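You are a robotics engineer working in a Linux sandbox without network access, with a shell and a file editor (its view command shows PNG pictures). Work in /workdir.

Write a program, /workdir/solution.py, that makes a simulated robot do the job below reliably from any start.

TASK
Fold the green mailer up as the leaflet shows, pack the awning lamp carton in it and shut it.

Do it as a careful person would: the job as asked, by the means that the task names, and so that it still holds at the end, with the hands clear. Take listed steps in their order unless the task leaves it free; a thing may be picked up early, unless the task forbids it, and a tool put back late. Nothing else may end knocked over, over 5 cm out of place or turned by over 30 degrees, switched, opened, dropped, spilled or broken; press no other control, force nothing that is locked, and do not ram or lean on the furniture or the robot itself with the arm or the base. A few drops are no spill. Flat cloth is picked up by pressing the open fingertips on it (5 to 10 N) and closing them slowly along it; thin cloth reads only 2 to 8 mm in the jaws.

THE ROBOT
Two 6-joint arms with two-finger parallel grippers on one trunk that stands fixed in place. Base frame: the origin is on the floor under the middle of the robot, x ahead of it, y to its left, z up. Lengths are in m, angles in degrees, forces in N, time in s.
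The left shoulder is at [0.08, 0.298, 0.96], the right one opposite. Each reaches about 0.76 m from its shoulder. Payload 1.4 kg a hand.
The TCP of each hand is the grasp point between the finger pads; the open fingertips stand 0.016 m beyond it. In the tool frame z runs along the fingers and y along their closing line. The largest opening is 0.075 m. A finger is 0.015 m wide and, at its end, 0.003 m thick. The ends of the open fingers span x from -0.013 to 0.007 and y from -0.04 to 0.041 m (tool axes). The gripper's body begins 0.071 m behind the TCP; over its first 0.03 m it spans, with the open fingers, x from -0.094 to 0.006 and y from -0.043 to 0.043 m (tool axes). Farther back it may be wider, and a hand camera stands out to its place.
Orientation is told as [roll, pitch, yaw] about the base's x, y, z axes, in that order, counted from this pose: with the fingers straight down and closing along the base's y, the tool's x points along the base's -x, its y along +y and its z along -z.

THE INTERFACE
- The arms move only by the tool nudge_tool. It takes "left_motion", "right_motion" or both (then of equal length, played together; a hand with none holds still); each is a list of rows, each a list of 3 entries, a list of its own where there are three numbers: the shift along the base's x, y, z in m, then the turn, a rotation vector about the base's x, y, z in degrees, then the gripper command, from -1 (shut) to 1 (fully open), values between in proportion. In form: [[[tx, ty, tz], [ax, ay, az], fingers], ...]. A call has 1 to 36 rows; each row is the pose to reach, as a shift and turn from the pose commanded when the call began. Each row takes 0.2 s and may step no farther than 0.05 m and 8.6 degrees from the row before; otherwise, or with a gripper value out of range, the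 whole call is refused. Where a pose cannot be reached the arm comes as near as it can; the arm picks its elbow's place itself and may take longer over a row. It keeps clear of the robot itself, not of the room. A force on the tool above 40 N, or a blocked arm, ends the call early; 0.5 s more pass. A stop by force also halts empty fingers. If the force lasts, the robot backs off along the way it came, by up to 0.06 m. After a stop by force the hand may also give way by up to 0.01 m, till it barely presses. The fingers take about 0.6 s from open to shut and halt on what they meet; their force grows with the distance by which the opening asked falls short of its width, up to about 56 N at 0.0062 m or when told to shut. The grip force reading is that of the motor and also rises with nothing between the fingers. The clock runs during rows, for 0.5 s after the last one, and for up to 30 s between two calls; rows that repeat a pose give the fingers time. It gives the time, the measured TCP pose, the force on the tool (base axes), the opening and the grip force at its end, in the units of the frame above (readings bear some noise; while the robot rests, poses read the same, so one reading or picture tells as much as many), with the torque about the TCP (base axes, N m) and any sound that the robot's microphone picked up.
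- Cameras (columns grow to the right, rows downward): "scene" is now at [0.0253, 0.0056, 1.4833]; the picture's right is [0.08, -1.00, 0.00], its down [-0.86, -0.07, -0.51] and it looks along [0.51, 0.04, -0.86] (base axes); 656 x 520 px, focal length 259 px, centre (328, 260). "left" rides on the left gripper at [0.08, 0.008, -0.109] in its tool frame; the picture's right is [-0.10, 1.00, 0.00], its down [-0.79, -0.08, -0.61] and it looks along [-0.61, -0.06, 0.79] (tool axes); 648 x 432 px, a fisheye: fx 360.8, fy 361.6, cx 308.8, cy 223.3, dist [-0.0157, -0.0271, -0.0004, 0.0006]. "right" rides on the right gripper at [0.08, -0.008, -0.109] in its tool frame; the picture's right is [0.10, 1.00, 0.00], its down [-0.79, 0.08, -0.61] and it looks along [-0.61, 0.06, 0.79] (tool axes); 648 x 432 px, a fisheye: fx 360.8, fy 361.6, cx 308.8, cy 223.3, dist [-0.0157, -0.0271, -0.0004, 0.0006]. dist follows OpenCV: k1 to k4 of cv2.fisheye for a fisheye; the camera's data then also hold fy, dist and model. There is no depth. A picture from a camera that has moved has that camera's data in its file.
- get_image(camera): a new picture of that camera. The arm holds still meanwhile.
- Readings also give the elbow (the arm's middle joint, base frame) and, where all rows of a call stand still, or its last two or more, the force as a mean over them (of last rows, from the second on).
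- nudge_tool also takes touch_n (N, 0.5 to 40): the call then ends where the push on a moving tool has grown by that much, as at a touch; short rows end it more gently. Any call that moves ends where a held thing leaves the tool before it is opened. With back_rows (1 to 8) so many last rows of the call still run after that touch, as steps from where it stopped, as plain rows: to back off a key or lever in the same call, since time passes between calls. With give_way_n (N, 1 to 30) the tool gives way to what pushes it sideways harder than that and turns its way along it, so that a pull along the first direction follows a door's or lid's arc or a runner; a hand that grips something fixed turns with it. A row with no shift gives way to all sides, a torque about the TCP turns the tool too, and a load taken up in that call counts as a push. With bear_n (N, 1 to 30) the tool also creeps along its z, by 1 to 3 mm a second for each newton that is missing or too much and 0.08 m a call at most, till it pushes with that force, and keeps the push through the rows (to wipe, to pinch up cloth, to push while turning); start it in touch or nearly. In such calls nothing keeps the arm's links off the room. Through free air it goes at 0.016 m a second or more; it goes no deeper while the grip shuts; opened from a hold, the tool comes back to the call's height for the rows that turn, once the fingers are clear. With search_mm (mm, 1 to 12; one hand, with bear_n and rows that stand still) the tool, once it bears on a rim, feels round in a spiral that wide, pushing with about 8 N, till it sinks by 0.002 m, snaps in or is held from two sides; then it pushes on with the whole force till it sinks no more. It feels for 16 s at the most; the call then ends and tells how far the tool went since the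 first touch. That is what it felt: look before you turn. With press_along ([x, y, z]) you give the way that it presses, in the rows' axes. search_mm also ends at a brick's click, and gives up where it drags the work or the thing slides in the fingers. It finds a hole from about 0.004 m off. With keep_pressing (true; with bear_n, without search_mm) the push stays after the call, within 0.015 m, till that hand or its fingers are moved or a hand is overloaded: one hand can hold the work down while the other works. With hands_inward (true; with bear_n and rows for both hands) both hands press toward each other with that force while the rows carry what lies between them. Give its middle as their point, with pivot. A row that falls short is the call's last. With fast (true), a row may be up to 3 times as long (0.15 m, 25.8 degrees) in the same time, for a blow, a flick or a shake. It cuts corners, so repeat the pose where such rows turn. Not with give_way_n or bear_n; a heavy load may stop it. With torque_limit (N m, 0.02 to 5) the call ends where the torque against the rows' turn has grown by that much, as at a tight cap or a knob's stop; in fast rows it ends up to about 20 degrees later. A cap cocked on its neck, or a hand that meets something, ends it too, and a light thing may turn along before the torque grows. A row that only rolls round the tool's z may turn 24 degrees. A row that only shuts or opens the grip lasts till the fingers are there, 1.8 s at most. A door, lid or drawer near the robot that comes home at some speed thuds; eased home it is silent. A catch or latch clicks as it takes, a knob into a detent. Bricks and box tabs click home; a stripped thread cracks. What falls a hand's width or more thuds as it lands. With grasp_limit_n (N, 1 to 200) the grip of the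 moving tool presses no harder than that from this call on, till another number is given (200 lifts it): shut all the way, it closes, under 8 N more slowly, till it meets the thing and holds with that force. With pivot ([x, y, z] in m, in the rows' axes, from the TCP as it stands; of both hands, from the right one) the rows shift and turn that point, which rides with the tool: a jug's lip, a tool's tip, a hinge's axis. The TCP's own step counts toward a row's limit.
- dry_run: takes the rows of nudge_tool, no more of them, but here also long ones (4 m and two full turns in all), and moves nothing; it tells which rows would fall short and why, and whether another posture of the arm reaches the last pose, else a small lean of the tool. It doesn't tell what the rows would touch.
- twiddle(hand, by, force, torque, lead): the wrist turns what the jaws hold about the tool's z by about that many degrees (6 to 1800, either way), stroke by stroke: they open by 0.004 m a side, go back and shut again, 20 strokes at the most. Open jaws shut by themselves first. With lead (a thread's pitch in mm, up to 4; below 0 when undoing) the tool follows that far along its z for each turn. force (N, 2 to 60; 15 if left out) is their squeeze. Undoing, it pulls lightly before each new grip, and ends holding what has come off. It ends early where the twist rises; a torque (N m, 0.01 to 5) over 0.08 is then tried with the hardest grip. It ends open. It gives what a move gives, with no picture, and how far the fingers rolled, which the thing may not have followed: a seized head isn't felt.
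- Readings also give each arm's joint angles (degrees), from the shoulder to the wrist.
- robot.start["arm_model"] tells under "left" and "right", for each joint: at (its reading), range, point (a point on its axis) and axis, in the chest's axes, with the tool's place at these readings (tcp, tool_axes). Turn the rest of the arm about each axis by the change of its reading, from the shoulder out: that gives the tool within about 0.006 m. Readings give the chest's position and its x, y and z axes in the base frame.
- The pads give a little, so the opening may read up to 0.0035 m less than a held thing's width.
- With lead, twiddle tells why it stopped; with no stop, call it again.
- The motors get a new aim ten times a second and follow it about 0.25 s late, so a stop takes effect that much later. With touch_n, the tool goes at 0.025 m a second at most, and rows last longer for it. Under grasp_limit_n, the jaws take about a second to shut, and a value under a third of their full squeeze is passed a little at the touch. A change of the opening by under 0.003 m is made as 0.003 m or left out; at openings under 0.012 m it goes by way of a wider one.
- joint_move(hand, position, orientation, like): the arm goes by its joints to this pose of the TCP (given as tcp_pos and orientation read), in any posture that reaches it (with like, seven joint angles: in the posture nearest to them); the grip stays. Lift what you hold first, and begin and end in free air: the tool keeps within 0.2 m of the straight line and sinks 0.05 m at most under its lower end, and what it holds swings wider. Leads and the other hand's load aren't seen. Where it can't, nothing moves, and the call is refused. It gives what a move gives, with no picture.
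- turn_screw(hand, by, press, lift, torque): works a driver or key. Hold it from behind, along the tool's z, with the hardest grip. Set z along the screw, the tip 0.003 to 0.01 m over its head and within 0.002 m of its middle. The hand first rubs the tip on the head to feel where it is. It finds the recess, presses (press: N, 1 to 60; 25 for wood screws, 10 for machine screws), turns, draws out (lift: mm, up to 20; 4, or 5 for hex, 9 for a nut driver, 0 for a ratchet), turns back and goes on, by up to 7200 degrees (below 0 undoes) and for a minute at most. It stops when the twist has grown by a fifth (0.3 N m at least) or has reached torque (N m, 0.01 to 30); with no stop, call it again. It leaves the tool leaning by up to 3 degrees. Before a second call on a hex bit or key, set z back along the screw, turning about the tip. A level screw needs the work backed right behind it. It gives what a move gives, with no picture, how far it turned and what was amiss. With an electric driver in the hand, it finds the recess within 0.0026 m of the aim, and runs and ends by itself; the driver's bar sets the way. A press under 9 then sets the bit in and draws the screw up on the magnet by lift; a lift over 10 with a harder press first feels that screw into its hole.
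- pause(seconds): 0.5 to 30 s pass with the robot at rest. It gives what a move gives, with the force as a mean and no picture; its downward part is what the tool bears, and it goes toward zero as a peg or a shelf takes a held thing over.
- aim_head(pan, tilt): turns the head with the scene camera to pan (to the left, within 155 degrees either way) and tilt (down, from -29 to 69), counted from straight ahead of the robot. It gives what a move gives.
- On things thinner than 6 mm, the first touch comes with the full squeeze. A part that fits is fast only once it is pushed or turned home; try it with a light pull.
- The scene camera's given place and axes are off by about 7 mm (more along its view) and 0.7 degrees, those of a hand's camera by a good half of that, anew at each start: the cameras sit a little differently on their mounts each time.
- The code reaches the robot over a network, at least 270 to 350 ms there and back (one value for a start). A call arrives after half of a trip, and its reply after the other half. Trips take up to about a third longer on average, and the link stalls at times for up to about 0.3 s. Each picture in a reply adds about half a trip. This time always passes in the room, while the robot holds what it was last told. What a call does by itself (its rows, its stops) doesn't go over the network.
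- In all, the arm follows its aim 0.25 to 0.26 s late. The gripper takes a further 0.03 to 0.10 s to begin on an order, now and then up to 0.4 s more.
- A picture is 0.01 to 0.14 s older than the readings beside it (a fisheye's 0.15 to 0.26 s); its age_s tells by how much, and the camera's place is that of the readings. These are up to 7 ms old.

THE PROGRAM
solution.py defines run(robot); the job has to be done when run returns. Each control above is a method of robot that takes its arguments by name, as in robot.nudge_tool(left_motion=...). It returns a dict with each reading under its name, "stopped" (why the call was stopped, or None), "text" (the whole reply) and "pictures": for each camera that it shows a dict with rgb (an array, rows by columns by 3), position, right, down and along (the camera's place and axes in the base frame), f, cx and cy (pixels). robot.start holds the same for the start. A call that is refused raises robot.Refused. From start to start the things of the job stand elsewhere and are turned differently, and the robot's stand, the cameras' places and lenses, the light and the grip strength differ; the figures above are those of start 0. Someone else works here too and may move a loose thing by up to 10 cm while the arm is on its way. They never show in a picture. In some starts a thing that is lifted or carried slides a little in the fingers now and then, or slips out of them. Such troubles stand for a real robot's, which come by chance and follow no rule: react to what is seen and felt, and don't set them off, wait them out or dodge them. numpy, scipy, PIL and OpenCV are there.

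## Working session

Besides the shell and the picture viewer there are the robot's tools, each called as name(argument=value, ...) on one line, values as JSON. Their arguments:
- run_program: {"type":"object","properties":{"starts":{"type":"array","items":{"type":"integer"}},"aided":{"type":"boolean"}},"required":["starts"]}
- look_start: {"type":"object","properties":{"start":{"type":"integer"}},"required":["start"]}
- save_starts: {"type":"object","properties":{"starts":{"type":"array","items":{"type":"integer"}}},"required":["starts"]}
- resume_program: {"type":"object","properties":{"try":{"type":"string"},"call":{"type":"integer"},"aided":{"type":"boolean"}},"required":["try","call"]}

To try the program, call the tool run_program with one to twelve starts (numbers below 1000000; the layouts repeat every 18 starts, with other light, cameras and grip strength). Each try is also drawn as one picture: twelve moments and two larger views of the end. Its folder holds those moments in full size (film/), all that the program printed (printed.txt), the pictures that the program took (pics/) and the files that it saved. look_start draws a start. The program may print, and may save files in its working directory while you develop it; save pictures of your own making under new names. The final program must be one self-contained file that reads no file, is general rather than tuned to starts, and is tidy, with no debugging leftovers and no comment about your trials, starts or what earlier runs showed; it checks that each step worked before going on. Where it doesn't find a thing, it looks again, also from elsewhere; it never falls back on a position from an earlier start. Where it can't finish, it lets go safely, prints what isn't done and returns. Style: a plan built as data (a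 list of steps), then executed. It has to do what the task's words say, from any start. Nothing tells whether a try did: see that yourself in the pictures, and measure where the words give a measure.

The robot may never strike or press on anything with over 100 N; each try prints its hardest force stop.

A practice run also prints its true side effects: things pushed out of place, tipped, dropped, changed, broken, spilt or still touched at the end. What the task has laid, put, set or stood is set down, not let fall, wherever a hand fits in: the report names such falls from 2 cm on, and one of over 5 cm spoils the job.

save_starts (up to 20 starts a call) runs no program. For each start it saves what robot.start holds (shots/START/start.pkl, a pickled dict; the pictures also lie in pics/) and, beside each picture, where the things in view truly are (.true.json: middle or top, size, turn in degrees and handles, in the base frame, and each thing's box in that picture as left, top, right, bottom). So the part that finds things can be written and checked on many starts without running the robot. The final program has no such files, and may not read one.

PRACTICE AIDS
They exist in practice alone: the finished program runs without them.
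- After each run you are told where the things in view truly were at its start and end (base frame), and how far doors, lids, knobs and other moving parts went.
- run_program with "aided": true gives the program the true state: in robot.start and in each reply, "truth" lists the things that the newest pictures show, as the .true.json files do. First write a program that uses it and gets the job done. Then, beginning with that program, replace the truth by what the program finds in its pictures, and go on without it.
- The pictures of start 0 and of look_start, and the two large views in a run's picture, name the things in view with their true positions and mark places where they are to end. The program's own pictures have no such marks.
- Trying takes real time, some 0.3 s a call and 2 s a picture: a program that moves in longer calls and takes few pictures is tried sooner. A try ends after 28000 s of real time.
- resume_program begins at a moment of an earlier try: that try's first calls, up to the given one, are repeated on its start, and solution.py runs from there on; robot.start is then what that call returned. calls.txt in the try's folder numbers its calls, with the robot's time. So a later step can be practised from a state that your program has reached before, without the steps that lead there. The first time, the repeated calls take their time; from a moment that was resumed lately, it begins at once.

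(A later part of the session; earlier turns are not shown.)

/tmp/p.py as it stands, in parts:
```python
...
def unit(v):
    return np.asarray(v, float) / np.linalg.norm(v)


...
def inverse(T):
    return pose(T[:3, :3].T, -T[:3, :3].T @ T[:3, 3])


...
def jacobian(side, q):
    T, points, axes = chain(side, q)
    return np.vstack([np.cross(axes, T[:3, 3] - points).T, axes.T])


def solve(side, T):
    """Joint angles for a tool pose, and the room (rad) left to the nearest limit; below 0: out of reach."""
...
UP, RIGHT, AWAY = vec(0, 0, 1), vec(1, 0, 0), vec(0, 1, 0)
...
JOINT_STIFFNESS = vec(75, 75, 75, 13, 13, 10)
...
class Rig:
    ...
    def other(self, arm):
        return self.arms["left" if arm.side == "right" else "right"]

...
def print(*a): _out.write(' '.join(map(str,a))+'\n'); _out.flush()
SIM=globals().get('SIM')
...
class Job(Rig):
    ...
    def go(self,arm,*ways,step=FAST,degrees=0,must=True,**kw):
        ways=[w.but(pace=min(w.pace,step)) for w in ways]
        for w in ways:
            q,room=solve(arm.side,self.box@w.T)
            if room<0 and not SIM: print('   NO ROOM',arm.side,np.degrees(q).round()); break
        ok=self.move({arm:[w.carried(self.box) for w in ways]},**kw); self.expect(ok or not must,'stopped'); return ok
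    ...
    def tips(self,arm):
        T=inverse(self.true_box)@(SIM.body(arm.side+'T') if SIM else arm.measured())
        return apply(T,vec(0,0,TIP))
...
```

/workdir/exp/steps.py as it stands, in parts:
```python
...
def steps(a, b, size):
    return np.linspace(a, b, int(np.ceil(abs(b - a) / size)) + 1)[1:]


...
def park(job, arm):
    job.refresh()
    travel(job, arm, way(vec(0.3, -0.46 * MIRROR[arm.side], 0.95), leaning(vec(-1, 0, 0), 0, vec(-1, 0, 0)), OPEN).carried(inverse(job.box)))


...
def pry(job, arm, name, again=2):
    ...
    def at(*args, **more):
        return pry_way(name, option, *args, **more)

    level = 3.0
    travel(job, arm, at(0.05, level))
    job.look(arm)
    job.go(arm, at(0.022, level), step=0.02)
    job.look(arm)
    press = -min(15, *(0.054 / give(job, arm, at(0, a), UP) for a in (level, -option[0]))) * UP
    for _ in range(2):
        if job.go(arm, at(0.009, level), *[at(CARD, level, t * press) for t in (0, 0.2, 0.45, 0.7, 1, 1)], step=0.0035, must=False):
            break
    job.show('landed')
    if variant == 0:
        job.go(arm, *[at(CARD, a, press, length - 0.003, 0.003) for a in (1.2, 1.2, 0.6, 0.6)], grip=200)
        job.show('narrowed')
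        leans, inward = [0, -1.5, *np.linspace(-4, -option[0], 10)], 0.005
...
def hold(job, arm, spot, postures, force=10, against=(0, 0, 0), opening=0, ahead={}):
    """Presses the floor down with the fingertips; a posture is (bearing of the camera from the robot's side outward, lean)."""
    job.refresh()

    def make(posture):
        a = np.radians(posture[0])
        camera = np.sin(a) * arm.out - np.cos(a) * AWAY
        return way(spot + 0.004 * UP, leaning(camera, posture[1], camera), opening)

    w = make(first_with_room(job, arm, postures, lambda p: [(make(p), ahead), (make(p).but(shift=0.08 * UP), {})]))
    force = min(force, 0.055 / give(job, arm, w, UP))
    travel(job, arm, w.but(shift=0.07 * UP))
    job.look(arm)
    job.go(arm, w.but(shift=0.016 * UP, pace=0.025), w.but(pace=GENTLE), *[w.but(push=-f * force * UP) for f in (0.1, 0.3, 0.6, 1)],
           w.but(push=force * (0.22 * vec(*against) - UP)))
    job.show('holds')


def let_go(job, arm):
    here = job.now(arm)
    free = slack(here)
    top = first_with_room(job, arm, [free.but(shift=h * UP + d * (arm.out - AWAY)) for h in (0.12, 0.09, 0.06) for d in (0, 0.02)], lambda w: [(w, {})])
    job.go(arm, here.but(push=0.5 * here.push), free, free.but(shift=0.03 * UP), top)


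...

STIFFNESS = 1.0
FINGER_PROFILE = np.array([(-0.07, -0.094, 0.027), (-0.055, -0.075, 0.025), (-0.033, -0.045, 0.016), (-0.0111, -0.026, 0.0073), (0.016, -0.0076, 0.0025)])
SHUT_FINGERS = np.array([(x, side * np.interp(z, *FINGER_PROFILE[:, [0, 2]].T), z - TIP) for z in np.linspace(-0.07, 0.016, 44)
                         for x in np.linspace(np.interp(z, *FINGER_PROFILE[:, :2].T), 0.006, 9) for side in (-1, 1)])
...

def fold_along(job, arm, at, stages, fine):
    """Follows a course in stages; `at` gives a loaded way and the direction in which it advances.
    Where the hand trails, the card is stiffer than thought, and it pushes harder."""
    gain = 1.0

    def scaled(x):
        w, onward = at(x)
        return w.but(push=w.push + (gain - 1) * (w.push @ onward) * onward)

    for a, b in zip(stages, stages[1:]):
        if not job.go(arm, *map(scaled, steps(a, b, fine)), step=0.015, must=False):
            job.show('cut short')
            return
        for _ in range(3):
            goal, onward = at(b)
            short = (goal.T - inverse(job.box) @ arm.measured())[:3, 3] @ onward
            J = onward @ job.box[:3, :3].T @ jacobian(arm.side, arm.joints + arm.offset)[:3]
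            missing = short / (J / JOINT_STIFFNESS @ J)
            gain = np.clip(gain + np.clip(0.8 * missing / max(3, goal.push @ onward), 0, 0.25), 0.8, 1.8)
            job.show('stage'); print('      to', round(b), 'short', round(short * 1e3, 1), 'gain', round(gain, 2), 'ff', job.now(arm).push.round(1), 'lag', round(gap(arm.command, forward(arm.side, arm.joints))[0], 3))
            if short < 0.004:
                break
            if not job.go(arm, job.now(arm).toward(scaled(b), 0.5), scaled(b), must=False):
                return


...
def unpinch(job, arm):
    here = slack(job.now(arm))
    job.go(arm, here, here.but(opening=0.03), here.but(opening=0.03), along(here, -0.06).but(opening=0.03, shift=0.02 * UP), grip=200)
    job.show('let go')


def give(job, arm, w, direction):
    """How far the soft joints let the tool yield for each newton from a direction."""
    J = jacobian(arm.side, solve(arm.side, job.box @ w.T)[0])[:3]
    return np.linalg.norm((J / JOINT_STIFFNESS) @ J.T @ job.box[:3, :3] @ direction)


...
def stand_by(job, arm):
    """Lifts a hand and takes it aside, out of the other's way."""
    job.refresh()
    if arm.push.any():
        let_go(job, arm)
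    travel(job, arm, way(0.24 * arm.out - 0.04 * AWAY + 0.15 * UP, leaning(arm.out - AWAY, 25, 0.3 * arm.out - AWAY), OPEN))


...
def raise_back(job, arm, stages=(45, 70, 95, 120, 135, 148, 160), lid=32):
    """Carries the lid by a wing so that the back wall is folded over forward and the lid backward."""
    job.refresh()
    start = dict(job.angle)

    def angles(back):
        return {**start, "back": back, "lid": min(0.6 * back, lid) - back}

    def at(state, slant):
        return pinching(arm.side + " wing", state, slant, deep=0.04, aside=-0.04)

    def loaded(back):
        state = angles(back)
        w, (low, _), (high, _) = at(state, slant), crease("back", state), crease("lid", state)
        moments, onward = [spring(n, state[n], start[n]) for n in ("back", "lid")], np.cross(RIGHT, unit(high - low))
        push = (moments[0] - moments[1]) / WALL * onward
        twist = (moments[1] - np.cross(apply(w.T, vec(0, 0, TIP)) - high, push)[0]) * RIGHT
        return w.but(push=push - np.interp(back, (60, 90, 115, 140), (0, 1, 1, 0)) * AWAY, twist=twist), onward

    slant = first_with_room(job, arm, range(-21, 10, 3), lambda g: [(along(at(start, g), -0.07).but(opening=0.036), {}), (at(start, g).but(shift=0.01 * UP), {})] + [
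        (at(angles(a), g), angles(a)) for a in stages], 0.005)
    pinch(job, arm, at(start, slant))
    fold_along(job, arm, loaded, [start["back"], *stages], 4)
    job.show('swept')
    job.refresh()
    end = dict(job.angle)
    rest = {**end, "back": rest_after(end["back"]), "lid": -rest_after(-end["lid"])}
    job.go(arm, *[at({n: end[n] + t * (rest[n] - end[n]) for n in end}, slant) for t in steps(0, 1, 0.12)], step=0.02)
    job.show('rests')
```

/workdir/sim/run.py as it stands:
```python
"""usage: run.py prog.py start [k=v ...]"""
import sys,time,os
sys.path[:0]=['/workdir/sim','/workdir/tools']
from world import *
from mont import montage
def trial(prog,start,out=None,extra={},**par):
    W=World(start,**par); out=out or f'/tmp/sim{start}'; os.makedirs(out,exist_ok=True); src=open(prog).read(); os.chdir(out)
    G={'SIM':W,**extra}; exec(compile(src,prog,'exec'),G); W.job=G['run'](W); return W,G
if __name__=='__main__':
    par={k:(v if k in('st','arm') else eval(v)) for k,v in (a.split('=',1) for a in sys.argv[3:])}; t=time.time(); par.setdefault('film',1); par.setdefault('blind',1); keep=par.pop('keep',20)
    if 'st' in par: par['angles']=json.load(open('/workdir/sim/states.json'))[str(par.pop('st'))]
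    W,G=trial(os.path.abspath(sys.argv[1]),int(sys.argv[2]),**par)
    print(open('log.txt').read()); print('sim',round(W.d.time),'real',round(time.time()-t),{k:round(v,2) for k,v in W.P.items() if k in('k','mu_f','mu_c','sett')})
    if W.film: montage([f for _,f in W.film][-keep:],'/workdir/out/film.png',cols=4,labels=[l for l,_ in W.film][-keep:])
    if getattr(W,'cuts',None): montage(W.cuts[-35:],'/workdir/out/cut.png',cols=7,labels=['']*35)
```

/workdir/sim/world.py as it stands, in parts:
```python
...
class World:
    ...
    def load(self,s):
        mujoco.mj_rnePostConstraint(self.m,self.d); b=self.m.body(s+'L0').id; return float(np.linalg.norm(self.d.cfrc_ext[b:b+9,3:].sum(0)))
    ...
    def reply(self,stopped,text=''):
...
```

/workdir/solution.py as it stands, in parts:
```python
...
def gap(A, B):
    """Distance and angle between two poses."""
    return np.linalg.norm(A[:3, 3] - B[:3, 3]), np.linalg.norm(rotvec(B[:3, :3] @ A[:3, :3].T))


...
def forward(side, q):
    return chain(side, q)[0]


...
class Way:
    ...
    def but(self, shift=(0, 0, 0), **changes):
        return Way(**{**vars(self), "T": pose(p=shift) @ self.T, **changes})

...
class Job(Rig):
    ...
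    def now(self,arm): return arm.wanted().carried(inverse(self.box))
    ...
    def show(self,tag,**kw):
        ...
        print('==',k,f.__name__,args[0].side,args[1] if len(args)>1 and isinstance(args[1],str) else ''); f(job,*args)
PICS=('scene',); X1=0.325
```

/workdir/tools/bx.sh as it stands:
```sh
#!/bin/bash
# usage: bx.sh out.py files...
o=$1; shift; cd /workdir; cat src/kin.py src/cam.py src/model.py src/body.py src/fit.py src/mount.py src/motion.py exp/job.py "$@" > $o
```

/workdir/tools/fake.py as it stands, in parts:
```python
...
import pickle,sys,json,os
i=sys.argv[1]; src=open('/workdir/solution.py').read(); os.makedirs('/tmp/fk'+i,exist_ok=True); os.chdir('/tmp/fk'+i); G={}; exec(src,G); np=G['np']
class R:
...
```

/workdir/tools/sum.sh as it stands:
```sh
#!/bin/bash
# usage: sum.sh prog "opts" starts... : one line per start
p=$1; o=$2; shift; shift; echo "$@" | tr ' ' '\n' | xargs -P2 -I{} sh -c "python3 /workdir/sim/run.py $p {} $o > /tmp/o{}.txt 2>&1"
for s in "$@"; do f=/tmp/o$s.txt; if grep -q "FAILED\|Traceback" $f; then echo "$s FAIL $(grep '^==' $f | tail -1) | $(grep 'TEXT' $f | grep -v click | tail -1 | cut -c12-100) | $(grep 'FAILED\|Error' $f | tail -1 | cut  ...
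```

```bash
cd /workdir; python3 - <<'E'
import re
s=open('exp/steps.py').read()
s=s.replace('''def fold_along(job, arm, at, stages, fine):''','''def fold_along(job, arm, at, stages, fine, most=1.5):''')
s=s.replace('''0, 0.25), 0.8, 1.8)''','''0, 0.25), 0.8, most)''')
s=s.replace('''            if short < 0.004:
                break
            if not job.go(arm, job.now''','''            if short < 0.004 or gain >= most:
                break
            if not job.go(arm, job.now''')
s=s.replace('''    force = min(force, 0.055 / give(job, arm, w, UP))
''','''    force = min(force, LAG / give(job, arm, w, UP)); print('   force', round(force, 1))
''')
s=s.replace('''STIFFNESS = 1.0
''','''STIFFNESS = 1.0
LAG = 0.065
''')
s=s.replace('''    fold_along(job, arm, loaded, [start["back"], *stages], 4)''','''    fold_along(job, arm, loaded, [start["back"], *stages], 4, 1.1)''')
s=s.replace('''range(-21, 10, 3), lambda g: [(along''','''range(-21, 31, 3), lambda g: [(along''')
s=s.replace('''push=push - np.interp(back, (60, 90, 115, 140), (0, 1, 1, 0)) * AWAY''','''push=push - np.interp(back, (60, 90, 115, 140), (0, 2, 2, 0)) * unit(high - low)''')
s=s.replace("press = -min(15,","press = -min(11,")
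open('exp/steps.py','w').write(s)
E
cat > exp/z1.py <<'E'
def main(job):
    G=SIM.P if SIM else globals()
    F=job.arms[G.get('arm','right')]; H=job.other(F)
    if SIM: park(job,F); park(job,H)
    if job.tips(F)[2]<0.1: stand_by(job,F)
    hold(job,H,G.get('hu',0.0)*H.out+G.get('hv',-0.014)*AWAY,[(90,30),(70,30),(90,40)],G.get('hf',20),AWAY)
    raise_back(job,F)
    let_go(job,H); unpinch(job,F)
E
tools/bx.sh /tmp/p.py exp/steps.py exp/z1.py; cat sim/states.json; for a in right left; do tools/sum.sh /tmp/p.py "film=0 st=w place=[0.325,0.165,-90] arm=$a" 7 13; for s in 7 13; do grep -v "look\|^$" /tmp/o$s.txt | cut -c1-130; done; done
```

```text
{"1": {"back": 48, "front": 16, "left back ear": 80, "right back ear": 92}, "2": {"back": 48, "front": 74, "left back ear": 80, "right back ear": 92}, "64": {"back": 48, "front": 64, "left back ear": 80, "right back ear": 92, "left front ear": 90, "right front ear": 90, "right inner": 14, "left inner": 14}, "74": {"back": 48, "front": 74, "left back ear": 80, "right back ear": 92, "left front ear": 90, "right front ear": 90, "right inner": 14, "left inner": 14}, "84": {"back": 48, "front": 84, "left back ear": 80, "right back ear": 92, "left front ear": 90, "right front ear": 90, "right inner": 14, "left inner": 14}, "r": {"back": 90, "front": 90, "left back ear": 90, "right back ear": 90, "left front ear": 90, "right front ear": 90, "right outer": 30, "right top": 52, "right inner": 16, "left outer": 30, "left top": 52, "left inner": 16}, "r55_48": {"back": 48, "front": 55, "left back ear": 90, "right back ear": 90, "left front ear": 90, "right front ear": 90, "right outer": 30, "right top": 52, "right inner": 16, "left outer": 0, "left top": 0, "left inner": 16}, "r55_65": {"back": 65, "front": 55, "left back ear": 90, "right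 back ear": 90, "left front ear": 90, "right front ear": 90, "right outer": 30, "right top": 52, "right inner": 16, "left outer": 0, "left top": 0, "left inner": 16}, "r55_75": {"back": 75, "front": 55, "left back ear": 90, "right back ear": 90, "left front ear": 90, "right front ear": 90, "right outer": 30, "right top": 52, "right inner": 16, "left outer": 0, "left top": 0, "left inner": 16}, "r55_90": {"back": 90, "front": 55, "left back ear": 90, "right back ear": 90, "left front ear": 90, "right front ear": 90, "right outer": 30, "right top": 52, "right inner": 16, "left outer": 0, "left top": 0, "left inner": 16}, "r64_48": {"back": 48, "front": 64, "left back ear": 90, "right back ear": 90, "left front ear": 90, "right front ear": 90, "right outer": 30, "right top": 52, "right inner": 16, "left outer": 0, "left top": 0, "left inner": 16}, "r64_65": {"back": 65, "front": 64, "left back ear": 90, "right back ear": 90, "left front ear": 90, "right front ear": 90, "right outer": 30, "right top": 52, "right inner": 16, "left outer": 0, "left top": 0, "left inner": 16}, "r64_75": {"back": 75, "front": 64, "left back ear": 90, "right back ear": 90, "left front ear": 90, "right front ear": 90, "right outer": 30, "right top": 52, "right inner": 16, "left outer": 0, "left top": 0, "left inner": 16}, "r64_90": {"back": 90, "front": 64, "left back ear": 90, "right back ear": 90, "left front ear": 90, "right front ear": 90, "right outer": 30, "right top": 52, "right inner": 16, "left outer": 0, "left top": 0, "left inner": 16}, "r74_48": {"back": 48, "front": 74, "left back ear": 90, "right back ear": 90, "left front ear": 90, "right front ear": 90, "right outer": 30, "right top": 52, "right inner": 16, "left outer": 0, "left top": 0, "left inner": 16}, "r74_65": {"back": 65, "front":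 74, "left back ear": 90, "right back ear": 90, "left front ear": 90, "right front ear": 90, "right outer": 30, "right top": 52, "right inner": 16, "left outer": 0, "left top": 0, "left inner": 16}, "r74_75": {"back": 75, "front": 74, "left back ear": 90, "right back ear": 90, "left front ear": 90, "right front ear": 90, "right outer": 30, "right top": 52, "right inner": 16, "left outer": 0, "left top": 0, "left inner": 16}, "r74_90": {"back": 90, "front": 74, "left back ear": 90, "right back ear": 90, "left front ear": 90, "right front ear": 90, "right outer": 30, "right top": 52, "right inner": 16, "left outer": 0, "left top": 0, "left inner": 16}, "r84_48": {"back": 48, "front": 84, "left back ear": 90, "right back ear": 90, "left front ear": 90, "right front ear": 90, "right outer": 30, "right top": 52, "right inner": 16, "left outer": 0, "left top": 0, "left inner": 16}, "r84_65": {"back": 65, "front": 84, "left back ear": 90, "right back ear": 90, "left front ear": 90, "right front ear": 90, "right outer": 30, "right top": 52, "right inner": 16, "left outer": 0, "left top": 0, "left inner": 16}, "r84_75": {"back": 75, "front": 84, "left back ear": 90, "right back ear": 90, "left front ear": 90, "right front ear": 90, "right outer": 30, "right top": 52, "right inner": 16, "left outer": 0, "left top": 0, "left inner": 16}, "r84_90": {"back": 90, "front": 84, "left back ear": 90, "right back ear": 90, "left front ear": 90, "right front ear": 90, "right outer": 30, "right top": 52, "right inner": 16, "left outer": 0, "left top": 0, "left inner": 16}, "s": {"back": 48, "front": 82, "left back ear": 87, "right back ear": 90, "left front ear": 89, "right front ear": 89, "right inner": 14, "left inner": 14}, "w": {"left wing": 92, "right wing": 92, "left inner": 18, "right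 inner": 16}}7 FAIL  | stopped in row 1 (right): 40 N, lag 0.006 R wing|R4:64 floor|L1:44 R wing|R1:20 L outer|t | [11] FAILED stopped 24s @333,166,-89 l[3,-12,7]w0 r[98,167,24]w0 
13 FAIL  |  | [11] FAILED pinch 23s @336,169,-89 l[11,1,7]w0 r[91,165,22]w0 
   force 20
[6] holds 16s @325,165,-90 l[0,-14,6]w0 LI=18 LW=92 RI=16 RW=92
   option 15 of 18 0.008
   TEXT 11 stopped in row 1 (right): 40 N, lag 0.006 R wing|R4:64 floor|L1:44 R wing|R1:20 L outer|table:10 front|table:10 W[-25.3
[11] FAILED stopped 24s @333,166,-89 l[3,-12,7]w0 r[98,167,24]w0 
sim 24 real 3 {'k': 1.11, 'mu_f': 0.61, 'mu_c': 0.48, 'sett': 0.58}
   force 20
[6] holds 14s @325,165,-90 l[0,-14,6]w0 LI=18 LW=92 RI=16 RW=92
   option 16 of 18 0.003
[11] pinched 23s @336,169,-89 l[11,1,7]w0 r[91,165,22]w0 
[11] FAILED pinch 23s @336,169,-89 l[11,1,7]w0 r[91,165,22]w0 
sim 23 real 3 {'k': 1.23, 'mu_f': 0.6, 'mu_c': 0.48, 'sett': 0.59}
7 ok clicks=0  sim 46 re
13 ok clicks=0  sim 44 re
   force 10.3
[6] holds 16s @325,165,-90 r[-1,-14,6]w0 LI=18 LW=92 RI=16 RW=92
   option 5 of 18 0.007
[11] pinched 24s @326,166,-90 l[-96,168,15]w2 r[-1,-13,6]w0 
[12] stage 27s @329,167,-90 l[-96,138,77]w2 r[-1,-13,6]w0 back=47 lid=-20
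      to 45 short -0.2 gain 1.0 ff [ 0.  -2.1  2.1] lag 0.012
[13] stage 29s @329,167,-90 l[-96,111,93]w2 r[-1,-12,6]w0 back=72 lid=-40
      to 70 short -1.3 gain 1.0 ff [ 0.  -4.   0.8] lag 0.038
[14] stage 32s @326,168,-89 l[-96,88,96]w2 r[-1,-12,6]w0 back=93 lid=-62
      to 95 short -2.6 gain 1.0 ff [ 0.  -5.  -2.4] lag 0.05
[15] stage 34s @324,169,-87 l[-96,68,92]w2 r[-1,-11,6]w0 back=111 lid=-79
      to 120 short 0.8 gain 1.01 ff [-0.  -4.7 -4.5] lag 0.06
[16] stage 35s @321,168,-86 l[-96,48,78]w2 r[-1,-8,6]w0 back=133 lid=-102 LBE=-3 RBE=-3
      to 135 short -8.0 gain 1.01 ff [-0.  -4.7 -5.3] lag 0.053
[17] stage 37s @310,168,-86 l[-96,42,68]w2 r[2,4,6]w0 back=145 lid=-116 LBE=-12 RBE=-12
      to 148 short -10.7 gain 1.01 ff [-0.  -4.1 -6.5] lag 0.047
[18] stage 38s @309,167,-86 l[-96,39,61]w2 r[2,4,6]w0 front=3 back=151 lid=-122 LBE=-17 RBE=-17
      to 160 short -1.7 gain 1.01 ff [ 0.  -2.8 -7.7] lag 0.051
[18] swept 38s @309,167,-86 l[-96,39,61]w2 r[2,4,6]w0 
[19] rests 41s @307,167,-86 l[-96,110,86]w2 r[4,7,6]w0 back=80 lid=-64 LBE=-5 RBE=-4
[21] let go 46s @307,168,-86 l[-92,102,168]w30 r[5,6,124]w0 front=-0 back=76
sim 46 real 9 {'k': 1.11, 'mu_f': 0.61, 'mu_c': 0.48, 'sett': 0.58}
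   force 10.3
[6] holds 14s @325,165,-90 r[1,-14,6]w0 LI=18 LW=92 RI=16 RW=92
   option 5 of 18 0.007
[11] pinched 22s @325,165,-90 l[-96,168,15]w2 r[1,-14,6]w0 
[12] stage 25s @325,166,-90 l[-96,140,74]w2 r[1,-14,6]w0 back=43 lid=-16
      to 45 short 0.4 gain 1.06 ff [-0.  -2.1  2.1] lag 0.014
[13] stage 27s @325,166,-89 l[-96,116,91]w2 r[1,-14,6]w0 back=67 lid=-35
      to 70 short 1.1 gain 1.1 ff [-0.  -4.2  0.8] lag 0.044
[14] stage 30s @322,167,-88 l[-96,93,96]w2 r[0,-13,6]w0 back=89 lid=-57
      to 95 short 1.8 gain 1.1 ff [-0.  -5.5 -2.5] lag 0.059
[15] stage 32s @321,168,-88 l[-96,73,94]w2 r[0,-13,6]w0 back=107 lid=-74
      to 120 short 8.3 gain 1.1 ff [-0.  -5.2 -4.8] lag 0.072
[16] stage 34s @317,167,-86 l[-96,45,75]w2 r[0,-9,6]w0 back=136 lid=-107 LBE=-5 RBE=-5
      to 135 short -9.1 gain 1.1 ff [-0.  -5.1 -5.7] lag 0.054
[17] stage 35s @306,166,-86 l[-96,42,64]w2 r[1,2,6]w0 back=147 lid=-120 LBE=-14 RBE=-13
      to 148 short -11.2 gain 1.1 ff [ 0.  -4.4 -7.1] lag 0.049
[18] stage 37s @306,166,-86 l[-96,34,47]w2 r[1,2,6]w0 back=164 lid=-138 LBE=-82 RBE=-82
      to 160 short -12.4 gain 1.1 ff [ 0.  -3.1 -8.4] lag 0.045
[18] swept 37s @306,166,-86 l[-96,34,47]w2 r[1,2,6]w0 
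[19] rests 40s @307,167,-86 l[-96,100,87]w2 r[1,1,6]w0 back=90 lid=-75 LBE=-42 RBE=-42
[21] let go 44s @307,167,-86 l[-92,91,165]w30 r[1,2,125]w0 back=85
sim 44 real 8 {'k': 1.23, 'mu_f': 0.6, 'mu_c': 0.48, 'sett': 0.59}
```

```bash
cd /workdir; cat > exp/z1.py <<'E'
def main(job):
    F=job.arms['left']; H=job.other(F)
    if SIM: park(job,F); park(job,H)
    hold(job,H,0.0*H.out-0.016*AWAY,[(90,30),(70,30),(90,40)],10,AWAY)
    w=job.now(H); f=10
    while f<22:
        ok=job.go(H,*[w.but(push=x*(-UP)+2*AWAY) for x in (f+0.7,f+1.4,f+2)],must=False)
        print('   press',f+2,ok,'lag',round(gap(H.command,forward(H.side,H.joints))[0],3),np.degrees(H.aim-H.joints).round(1),job.reply['right_wrist_force'])
        if not ok: break
        f+=2
    if not ok: job.go(H,*[w.but(push=x*(f-2)*(-UP+0.15*AWAY)) for x in (0.2,0.4,0.6,0.8,0.9,1)])
    job.show('held')
    raise_back(job,F)
    let_go(job,H); unpinch(job,F)
E
cat > tools/rs.sh <<'E'
#!/bin/bash
# usage: rs.sh try call "extra python" files... : build solution.py for resume_program
t=$1; c=$2; x=$3; shift; shift; shift; cd /workdir; tools/bx.sh solution.py "$@"
python3 - <<P
import pickle
st=pickle.load(open('runs/$t/log.pkl','rb'))['states'][$c]
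open('solution.py','a').write('\nSTATE='+repr(st)+"\nPICS=('scene',)\n$x\n")
P
E
chmod +x tools/rs.sh; tools/rs.sh 023_start25 77 "" exp/steps.py exp/z1.py; tail -c 200 solution.py; sed -n 75,80p runs/023_start25/calls.txt
```

```text
x00\x00\x00\x00\x00\x00\x00\x00\x00\x00\x00\x00\x00\x00\x00\x00\x00\x00\x00\x00\x00\x00\x00\x00\x00\x00\x00\xf0?\x94t\x94b\x8c\x04memo\x94}\x94(h\x03h\x01\x8c\x07variant\x94K\x00uu.'
PICS=('scene',)

75 141.8 s get_image
76 144.1 s nudge_tool
77 148.2 s nudge_tool
78 153.1 s nudge_tool
79 153.5 s get_image
80 157.2 s nudge_tool
```

resume_program(try="023_start25", call=77, aided=true)

```text
start 25: the program ran to its end; ended at 198 s after 28 calls; force stops 0; side effects: none; picture: runs/024_start25/film.png
truly, at the start (base frame, m): green mailer middle [0.347, 0.2, 0.741], turned -88.0 degrees; awning lamp carton middle [0.774, -0.127, 0.756], turned -43.0 degrees; green mailer inside top [0.351, 0.2, 0.743], turned -88.0 degrees; green mailer front wall middle [0.249, 0.196, 0.741], turned to 0.0 degrees (shut 90.0, open 0.0); green mailer left outer wall middle [0.341, 0.34, 0.741], turned to 0.0 degrees (shut 90.0, open 0.0); green mailer left front ear middle [0.245, 0.33, 0.741], turned to -0.0 degrees (shut 90.0, open 0.0); green mailer back wall middle [0.445, 0.204, 0.741], turned to -0.0 degrees (shut 90.0, open 0.0); green mailer left wall top middle [0.34, 0.375, 0.741], turned to 0.0 degrees (shut 90.0, open 0.0); green mailer left back ear middle [0.438, 0.339, 0.741], turned to 0.0 degrees (shut 90.0, open 0.0); green mailer left inner wall middle [0.338, 0.409, 0.741], turned to 0.0 degrees (shut 90.0, open 0.0); green mailer right outer wall middle [0.353, 0.06, 0.741], turned to 0.0 degrees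 (shut 90.0, open 0.0); green mailer right front ear middle [0.256, 0.061, 0.741], turned to -0.0 degrees (shut 90.0, open 0.0); green mailer right back ear middle [0.449, 0.069, 0.741], turned to 0.0 degrees (shut 90.0, open 0.0); green mailer right wall top middle [0.355, 0.025, 0.741], turned to 0.0 degrees (shut 90.0, open 0.0); green mailer lid middle [0.541, 0.208, 0.741], turned to -0.0 degrees (shut 90.0, open 0.0); green mailer left lid wing middle [0.538, 0.329, 0.741], turned to 0.0 degrees (shut 90.0, open 0.0)
truly, at the end (base frame, m): green mailer middle [0.302, 0.164, 0.742], turned -90.0 degrees; awning lamp carton middle [0.774, -0.127, 0.756], turned -43.0 degrees; green mailer inside top [0.306, 0.164, 0.743], turned -90.0 degrees; green mailer left lid wing middle [0.473, 0.258, 0.825], turned to 95.4 degrees (shut 90.0, open 0.0); green mailer left back ear middle [0.395, 0.298, 0.758], turned to 0.5 degrees (shut 90.0, open 0.0); green mailer lid middle [0.481, 0.163, 0.803], turned to -7.8 degrees (shut 90.0, open 0.0); green mailer back wall middle [0.396, 0.164, 0.759], turned to 32.5 degrees (shut 90.0, open 0.0); green mailer front wall middle [0.205, 0.164, 0.742], turned to 0.8 degrees (shut 90.0, open 0.0); green mailer tuck flap middle [0.565, 0.163, 0.841], turned to 0.1 degrees (shut 90.0, open 0.0); green mailer right outer wall middle [0.302, 0.024, 0.742], turned to 0.2 degrees (shut 90.0, open 0.0); green mailer left outer wall middle [0.303, 0.304, 0.742], turned to -0.0 degrees (shut 90.0, open 0.0); green mailer right back ear middle [0.394, 0.029, 0.758], turned to 0.2 degrees (shut 90.0, open 0.0); green mailer right lid wing middle [0.472, 0.068, 0.825], turned to 93.0 degrees (shut 90.0, open 0.0); green mailer left wall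 top middle [0.303, 0.339, 0.742], turned to 1.0 degrees (shut 90.0, open 0.0); green mailer right front ear middle [0.205, 0.029, 0.742], turned to 0.6 degrees (shut 90.0, open 0.0); green mailer right wall top middle [0.302, -0.011, 0.742], turned to 0.0 degrees (shut 90.0, open 0.0)
truly, parts that move: green mailer front wall turns from 90 (shut) to 0 (open) degrees: 0 at the start, 0 to 0.8 on the way, 0.8 at the end; green mailer left outer wall turns from 90 (shut) to 0 (open) degrees: 0 at the start, 0 to 0.5 on the way, -0 at the end; green mailer left front ear turns from 90 (shut) to 0 (open) degrees: -0 at the start, -0 to 0.1 on the way, 0.1 at the end; green mailer back wall turns from 90 (shut) to 0 (open) degrees: -0 at the start, -0.1 to 77.8 on the way, 32.5 at the end; green mailer left wall top turns from 90 (shut) to 0 (open) degrees: 0 at the start, -0.4 to 8.9 on the way, 1 at the end; green mailer left back ear turns from 90 (shut) to 0 (open) degrees: 0 at the start, 0 to 0.5 on the way, 0.5 at the end; green mailer left inner wall turns from 90 (shut) to 0 (open) degrees: 0 at the start, 0 to 36.2 on the way, 14.8 at the end; green mailer right outer wall turns from 90 (shut) to 0 (open) degrees: 0 at the start, 0 to 0.4 on the way, 0.2 at the end
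```

```bash
cd /workdir; grep -v look runs/024_start25/log.txt | cut -c1-170; ls runs/024_start25 runs/024_start25/film | head -30
```

```text
   force 10
[81] holds 157s @321,164,-90 l[-238,-46,149]w75 r[3,-17,3]w0 LI=15 LW=95 RW=93
   press 12 True lag 0.078 [-0.3  5.5  2.8  2.1  2.2  0.1] [-1.0, 0.1, 18.7]
   press 14 True lag 0.09 [-0.2  6.2  3.2  2.8  2.6  0.1] [-0.1, -0.2, 17.8]
   press 16 True lag 0.101 [-0.3  6.9  3.7  3.5  2.8  0. ] [-0.2, -0.4, 21.6]
   press 18 True lag 0.113 [-0.3  7.6  4.1  4.2  3.1 -0.1] [-2.5, -3.0, 22.3]
   press 20 True lag 0.122 [-0.3  8.4  4.   5.1  3.4 -0.1] [-2.3, -0.9, 24.3]
   press 22 True lag 0.132 [-0.3  8.9  4.6  5.6  3.7 -0.1] [-1.9, -3.1, 25.5]
[88] held 166s @321,164,-90 l[-237,-46,149]w75 r[7,-21,-4]w0 
   option 5 of 18 0.007
[93] pinched 176s @321,164,-90 l[-101,166,11]w2 r[7,-20,-3]w0 
[94] stage 179s @321,164,-90 l[-98,149,68]w2 r[7,-20,-3]w0 back=35 lid=-6
      to 45 short 12.5 gain 1.1 ff [ 0.  -2.1  2.1] lag 0.024
[95] stage 182s @318,165,-89 l[-100,128,86]w2 r[7,-20,-3]w0 back=53 lid=-14
      to 70 short 11.2 gain 1.1 ff [-0.  -4.4  0.9] lag 0.051
[96] stage 184s @318,165,-89 l[-100,110,96]w2 r[7,-20,-3]w0 back=68 lid=-25
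      to 95 short 17.9 gain 1.1 ff [-0.  -5.5 -2.5] lag 0.073
[97] stage 186s @318,165,-89 l[-100,97,99]w2 r[7,-20,-3]w0 back=78 lid=-31
      to 120 short 30.8 gain 1.1 ff [ 0.  -5.2 -4.8] lag 0.095
   TEXT 98 stopped in row 4 (left hand): the arm was blocked; the commanded pose is now the measured one
[99] cut short 188s @315,167,-87 tilt(1, 2) l[-97,107,104]w2 r[2,-17,7]w0 back=70 lid=-21
[100] swept 188s @315,167,-87 tilt(1, 2) l[-97,107,104]w2 r[2,-17,7]w0 
[102] rests 192s @303,164,-90 l[-101,147,67]w2 r[0,-4,7]w0 back=33 lid=1 LW=98
[105] let go 197s @302,164,-90 l[-92,127,137]w30 r[4,-3,120]w0 lid=-8 LW=95
real 227
runs/024_start25:
calls.txt
film
film.png
log.pkl
log.txt
pics
printed.txt
solution.py

runs/024_start25/film:
00_0s.png
01_16s.png
02_34s.png
03_52s.png
04_69s.png
05_89s.png
06_116s.png
07_138s.png
08_157s.png
09_176s.png
10_189s.png
11_198s.png
```

```bash
cd /workdir; cat > /tmp/a.py <<'E'
import pickle,numpy as np
for f in ['kin','cam','model','body','fit','mount','motion']: exec(open(f'/workdir/src/{f}.py').read())
np.set_printoptions(precision=2,suppress=True,linewidth=200)
D=pickle.load(open('runs/024_start25/log.pkl','rb'))
for e in D['log']:
    c=e['call']; r=e['r']
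    if 'left_wrist_force' not in r or not 91<=c<=101: continue
    st=pickle.loads(D['states'][c]); a=st['left']; q=a['joints']; J=jacobian('left',q)
    W=np.linalg.solve(J.T,JOINT_STIFFNESS*(a['aim']-q)); T=inverse(e['box'])@forward('left',q+a['offset'])
    print(c,'F',r['left_wrist_force'],r['left_moment'],'W',W,'dq',np.degrees(a['aim']-q).round(1),'lead',a['lead'].round(0),'toolz',T[:3,2],'ang',round(np.degrees(np.arctan2(T[1,2],-T[2,2])),1),round(e['angles']['back']),round(e['angles']['lid']),r['left_gripper_force'],r['left_opening'])
print([ (t['name'],t.get('now')) for t in D['log'][-8]['r']['truth']][:16])
E
python3 /tmp/a.py; ls runs/024_start25/pics
```

```text
92 F [2.8, -1.4, 0.3] [-0.04, 0.07, 0.06] W [-8.83  2.49 -2.54 -0.28 -2.28 -0.08] dq [ 0.4  0.4  0.7 -1.6 -1.   0.6] lead [ 1.  1.  1. -1. -1.  0.] toolz [-0.09 -0.13 -0.99] ang -7.2 0 0 0.0 0.0358
93 F [5.5, -0.8, 2.0] [0.02, -0.02, 0.12] W [-3.23  0.55 -1.86 -0.16 -0.76 -0.11] dq [-0.   0.5  0.4 -0.6  0.2  0.5] lead [ 1.  1.  1. -1. -1.  0.] toolz [-0.11 -0.11 -0.99] ang -6.3 0 0 54.9 0.0022
94 F [9.9, 0.9, -6.5] [-0.04, -0.31, -0.08] W [-19.89  -0.17   8.49  -0.11  -3.23  -0.06] dq [-0.8 -2.8  1.5  4.5  0.1 -0.6] lead [-1. -1.  1. -1. -1. -1.] toolz [-0.1   0.38 -0.92] ang 22.4 35 -6 54.7 0.0022
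95 F [11.6, 3.1, -6.7] [-0.11, -0.63, 0.02] W [-14.03  -3.05  11.76   0.29   0.13   0.08] dq [-1.2 -1.8  1.4 10.6  1.3  0.3] lead [-1. -1.  1.  1. -1. -1.] toolz [-0.11  0.47 -0.88] ang 28.1 53 -14 54.0 0.0022
96 F [11.9, 2.3, -1.4] [-0.11, -0.58, 0.05] W [-19.59  -2.04   6.17  -0.03  -1.16  -0.18] dq [-1.3 -0.8  3.2 11.9  2.4  0.5] lead [-1. -1.  1. -1. -1. -1.] toolz [-0.12  0.49 -0.86] ang 29.9 68 -25 54.5 0.0022
97 F [11.2, 4.1, 3.3] [-0.05, -0.48, 0.03] W [-14.97  -3.61   2.44   0.11   0.33   0.05] dq [-1.4  0.8  3.7 14.4  3.3  0.1] lead [-1. -1.  1. -1. -1. -1.] toolz [-0.12  0.55 -0.83] ang 33.4 78 -31 54.7 0.0022
98 F [2.6, 1.2, -2.2] [-0.16, -0.17, 0.11] W [-0.  0. -0. -0.  0. -0.] dq [0. 0. 0. 0. 0. 0.] lead [0. 0. 0. 0. 0. 0.] toolz [-0.11  0.61 -0.79] ang 37.7 71 -22 54.7 0.0022
101 F [-4.4, -0.7, 1.8] [-0.03, 0.08, 0.1] W [14.16  0.2  -1.28  0.09  3.32  0.28] dq [ 0.7  1.4 -1.3  0.1 -0.1  0.1] lead [ 1.  1. -1.  1.  1.  1.] toolz [-0.13  0.36 -0.92] ang 21.6 33 1 55.7 0.0022
[('green mailer', None), ('awning lamp carton', None), ('green mailer inside', None), ('green mailer left lid wing', 97.4), ('green mailer front wall', 0.8), ('green mailer left back ear', 0.5), ('green mailer back wall', 70.6), ('green mailer lid', -21.5), ('green mailer right outer wall', 0.4), ('green mailer right front ear', 0.4), ('green mailer left outer wall', 0.0), ('green mailer tuck flap', 0.1), ('green mailer right back ear', 0.2), ('green mailer left wall top', 1.0), ('green mailer left front ear', 0.1), ('green mailer right wall top', 0.0)]
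103_right.json
103_right.png
106_scene.json
106_scene.png
114_scene.json
114_scene.png
117_left.json
117_left.png
127_scene.json
127_scene.png
128_scene.json
128_scene.png
130_scene.json
130_scene.png
133_scene.json
133_scene.png
```

View /workdir/runs/024_start25/film/10_189s.png

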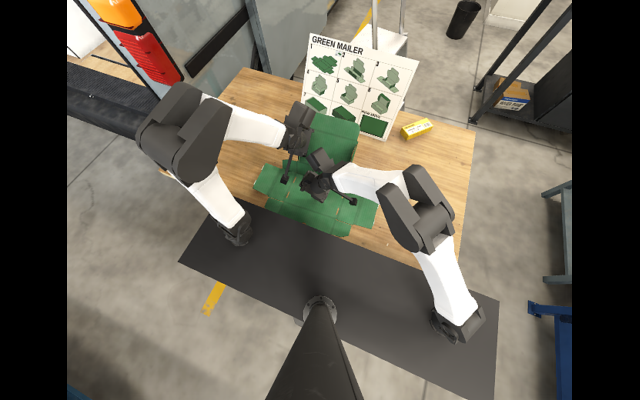

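```bash
cd /workdir
ls -d runs/022*; for d in runs/022*; do echo "## $d"; grep -v look $d/log.txt | grep "front=\|FAILED\|== \|press\|TEXT" | cut -c1-150 | head -24; done 2>/dev/null | head -110
```

```text
runs/022_start13
runs/022_start25
runs/022_start7
## runs/022_start13
== 0 park right 
== 1 slide left 
== 2 let_go left 
== 3 pry left left inner
   press -14.0 (38, 4)
== 4 pry left front
[28] caught 58s @399,167,-81 l[-36,-96,5]w60 front=7
   press -14.0 (38, 0)
[29] tilted 61s @399,167,-81 l[-39,-88,19]w60 front=40
[31] pried 64s @399,167,-81 l[-37,-104,77]w75 front=15
== 5 stand_by left 
== 6 hold right 
== 7 staged left 
[42] started 90s @400,167,-82 l[18,-123,8]w0 r[68,18,4]w0 front=19
[43] stage 94s @438,179,-89 l[18,-118,22]w0 r[74,4,4]w0 front=31
[44] stage 96s @442,179,-90 l[17,-122,11]w0 r[73,2,4]w0 front=21
[45] stage 97s @442,180,-90 l[18,-124,3]w0 r[74,3,4]w0 front=14
   TEXT 46 stopped in row 3 (left hand): the force on the tool passed its limit at 52 N (the readings are from after the stop); the commanded pose is 
[47] FAILED stopped 98s @454,181,-90 l[21,-138,3]w0 r[76,-5,7]w0 
## runs/022_start25
== 0 park right 
== 1 slide left 
== 2 let_go left 
== 3 pry left left inner
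   press -14.0 (38, 4)
   press -14.0 (38, 4)
== 4 pry left front
[37] caught 78s @392,169,-84 l[-37,-97,3]w61 front=7
   press -14.0 (38, 0)
[38] tilted 82s @392,167,-84 l[-37,-77,3]w19 front=0
[46] caught 99s @391,167,-83 l[-38,-101,3]w54 front=7
   press -14.0 (38, 0)
[47] tilted 103s @394,165,-83 l[-39,-84,5]w21 front=0
   press -14.0 (38, 0)
[59] FAILED pry 125s @389,163,-83 l[-39,-100,77]w75 
## runs/022_start7
== 0 park right 
== 1 slide left 
== 2 let_go left 
== 3 pry left left inner
   press -14.0 (38, 4)
   press -14.0 (38, 4)
== 4 pry left front
[37] caught 80s @400,170,-84 l[-38,-96,3]w62 front=8
   press -14.0 (38, 0)
[46] caught 100s @400,168,-83 l[-37,-100,4]w52 front=14
   press -14.0 (38, 0)
[47] tilted 104s @406,167,-83 l[-40,-92,17]w52 front=46
[49] pried 107s @406,167,-83 l[-40,-109,77]w75 front=18
== 5 stand_by left 
== 6 hold right 
== 7 staged left 
[60] started 133s @407,168,-84 l[25,-122,14]w0 r[70,18,5]w0 front=26
[61] stage 137s @441,175,-90 l[23,-107,30]w0 r[73,8,5]w0 front=45
[62] stage 139s @448,176,-91 l[22,-116,20]w0 r[74,5,5]w0 front=34
[63] stage 140s @452,176,-92 l[23,-124,4]w0 r[75,3,5]w0 front=19
[67] left 145s @453,177,-93 l[42,-132,144]w0 r[76,4,5]w0 front=23
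== 8 sweep left left front ear
[73] swept 160s @453,176,-93 l[-65,-95,25]w0 r[75,4,5]w0 front=17 LFE=166
== 9 let_go right 
```

```bash
cd /workdir; cat src/body.py; cat tools/kk.py; sed -n 1,200p src/kin.py | grep -n "^def \|^[A-Z_]* =" 
```

```text
# An arm as balls: (frame, centre, radius). Frames: finger (y from the pad's face), tool, wrist link, forearm.
BALLS = [("finger", (0, 0.001, 0.012), 0.007), ("finger", (-0.002, 0.003, -0.009), 0.011),
         ("finger", (-0.034, 0.012, -0.036), 0.012), ("finger", (-0.087, 0.017, -0.062), 0.012),
         ("finger", (0, 0.016, -0.053), 0.012), ("finger", (-0.06, 0.014, -0.05), 0.012),
         ("finger", (-0.016, 0.007, -0.02), 0.01), ("tool", (-0.003, 0.036, -0.075), 0.012),
         ("tool", (-0.003, -0.036, -0.075), 0.012), ("tool", (-0.085, 0.036, -0.08), 0.012),
         ("tool", (-0.085, -0.036, -0.08), 0.012), ("tool", (-0.044, 0, -0.112), 0.033),
         ("tool", (-0.044, 0, -0.168), 0.036), ("tool", (-0.09, 0, -0.102), 0.016), ("tool", (0.012, 0, -0.116), 0.013),
         ("tool", (0.05, 0, -0.116), 0.013), ("tool", (0.089, 0, -0.12), 0.021), ("wrist", (0.074, 0, 0), 0.036),
         ("wrist", (0.071, 0, 0.025), 0.034), ("wrist", (0.005, 0, 0.072), 0.053), ("forearm", (-0.06, 0, -0.023), 0.035),
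         ("forearm", (-0.13, 0, -0.035), 0.038), ("forearm", (-0.2, 0, -0.05), 0.04)]
PLATFORM = vec(-0.3, -0.436, 0.784), vec(0.158, 0.436, 0.865)
BALL_FRAME = np.array([{"wrist": 1, "forearm": 2}.get(f, 0) for f, _, _ in BALLS] + [0] * 7)
BALL_CENTRE = np.array([c for _, c, _ in BALLS] + [vec(*c) * (1, -1, 1) for _, c, _ in BALLS[:7]])
BALL_RADIUS = np.array([r for _, _, r in BALLS + BALLS[:7]])
BALL_SPREAD = np.outer([0.5] * 7 + [0] * (len(BALLS) - 7) + [-0.5] * 7, vec(0, 1, 0))
WORKING = np.where(BALL_SPREAD[:, 1] == 0, 0, np.where(BALL_CENTRE[:, 2] < -0.03, 0.006, 1))


def balls(side, q, opening):
    T, points, _ = chain(side, q)
    frames = np.array([T, pose(rz(q[0]) @ ry(q[1:4].sum()), points[4]), pose(rz(q[0]) @ ry(q[1:3].sum()), points[3])])
    F = frames[BALL_FRAME]
    return np.einsum("nij,nj->ni", F[:, :3, :3], BALL_CENTRE + opening * BALL_SPREAD) + F[:, :3, 3]


def body_clearance(side, centres):
    """Room between an arm's balls and the robot's platform and that arm's own foot."""
    outside = np.maximum(PLATFORM[0] - centres, centres - PLATFORM[1])
    platform = np.linalg.norm(np.maximum(outside, 0), axis=1) + np.minimum(outside.max(1), 0)
    foot = np.linalg.norm(centres[:, :2] - arm_base(side)[:2], axis=1) - 0.08 + 9 * (centres[:, 2] > 1.03)
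    return (np.minimum(platform, foot) - BALL_RADIUS).min()


def arm_clearance(a, b):
    return (np.linalg.norm(a[:, None] - b, axis=2) - BALL_RADIUS[:, None] - BALL_RADIUS).min()
"""kinematic scratch: exec this for a fake job"""
import types,pickle,os
os.chdir('/tmp')
for f in ['src/kin','src/cam','src/model','src/body','src/motion','exp/steps']: exec(open(f'/workdir/{f}.py').read())
np.set_printoptions(precision=3,suppress=True,linewidth=170)
start=pickle.load(open('/workdir/shots/7/start.pkl','rb'))
job=Rig(types.SimpleNamespace(start=start)); L,R=job.arms['left'],job.arms['right']; job.angle={n:0. for n in PANELS if n!='floor'}
for a in (L,R): a.aim=solve(a.side,way(vec(0.2,-0.6*MIRROR[a.side],1.0),leaning(vec(-1,0,0),0,vec(-1,0,0)),0).T)[0]
def parts(arm,w,placed=None):
    q,turning=solve(arm.side,job.box@w.T); c=balls(arm.side,q,w.opening); r=BALL_RADIUS-WORKING; o=job.other(arm)
    return np.degrees(q).round(),np.array([0.15*turning,body_clearance(arm.side,c),(c[:,2]-r-0.74).min(),arm_clearance(c,balls(o.side,o.aim,o.opening)),(card_clearance(placed,apply(inverse(job.box),c))-r).min() if placed else 9])
9:SIDES = ("left", "right")
10:MIRROR = {"left": -1.0, "right": 1.0}
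11:DOWN = np.diag([-1.0, 1.0, -1.0])
12:WRIST_TO_TCP = np.array([0.044, 0.0, 0.1663])
14:JOINT_LOW = np.radians([-148, -88, -88, -178, -88, -118])
15:JOINT_HIGH = np.radians([148, 118, 85, -2, 88, 118])
18:def vec(*values):
22:def unit(v):
26:def rx(a):
31:def ry(a):
36:def rz(a):
41:def turn(rotvec):
45:def rotvec(R):
49:def pose(R=np.eye(3), p=(0, 0, 0)):
55:def inverse(T):
59:def apply(T, points):
63:def blend(A, B, t):
67:def gap(A, B):
72:def arm_base(side):
76:def chain(side, q):
91:def forward(side, q):
95:def jacobian(side, q):
100:def solve(side, T):
119:def read_pose(reply, side):
124:def read_joints(reply, side):
129:def aim(pointing, back):
```

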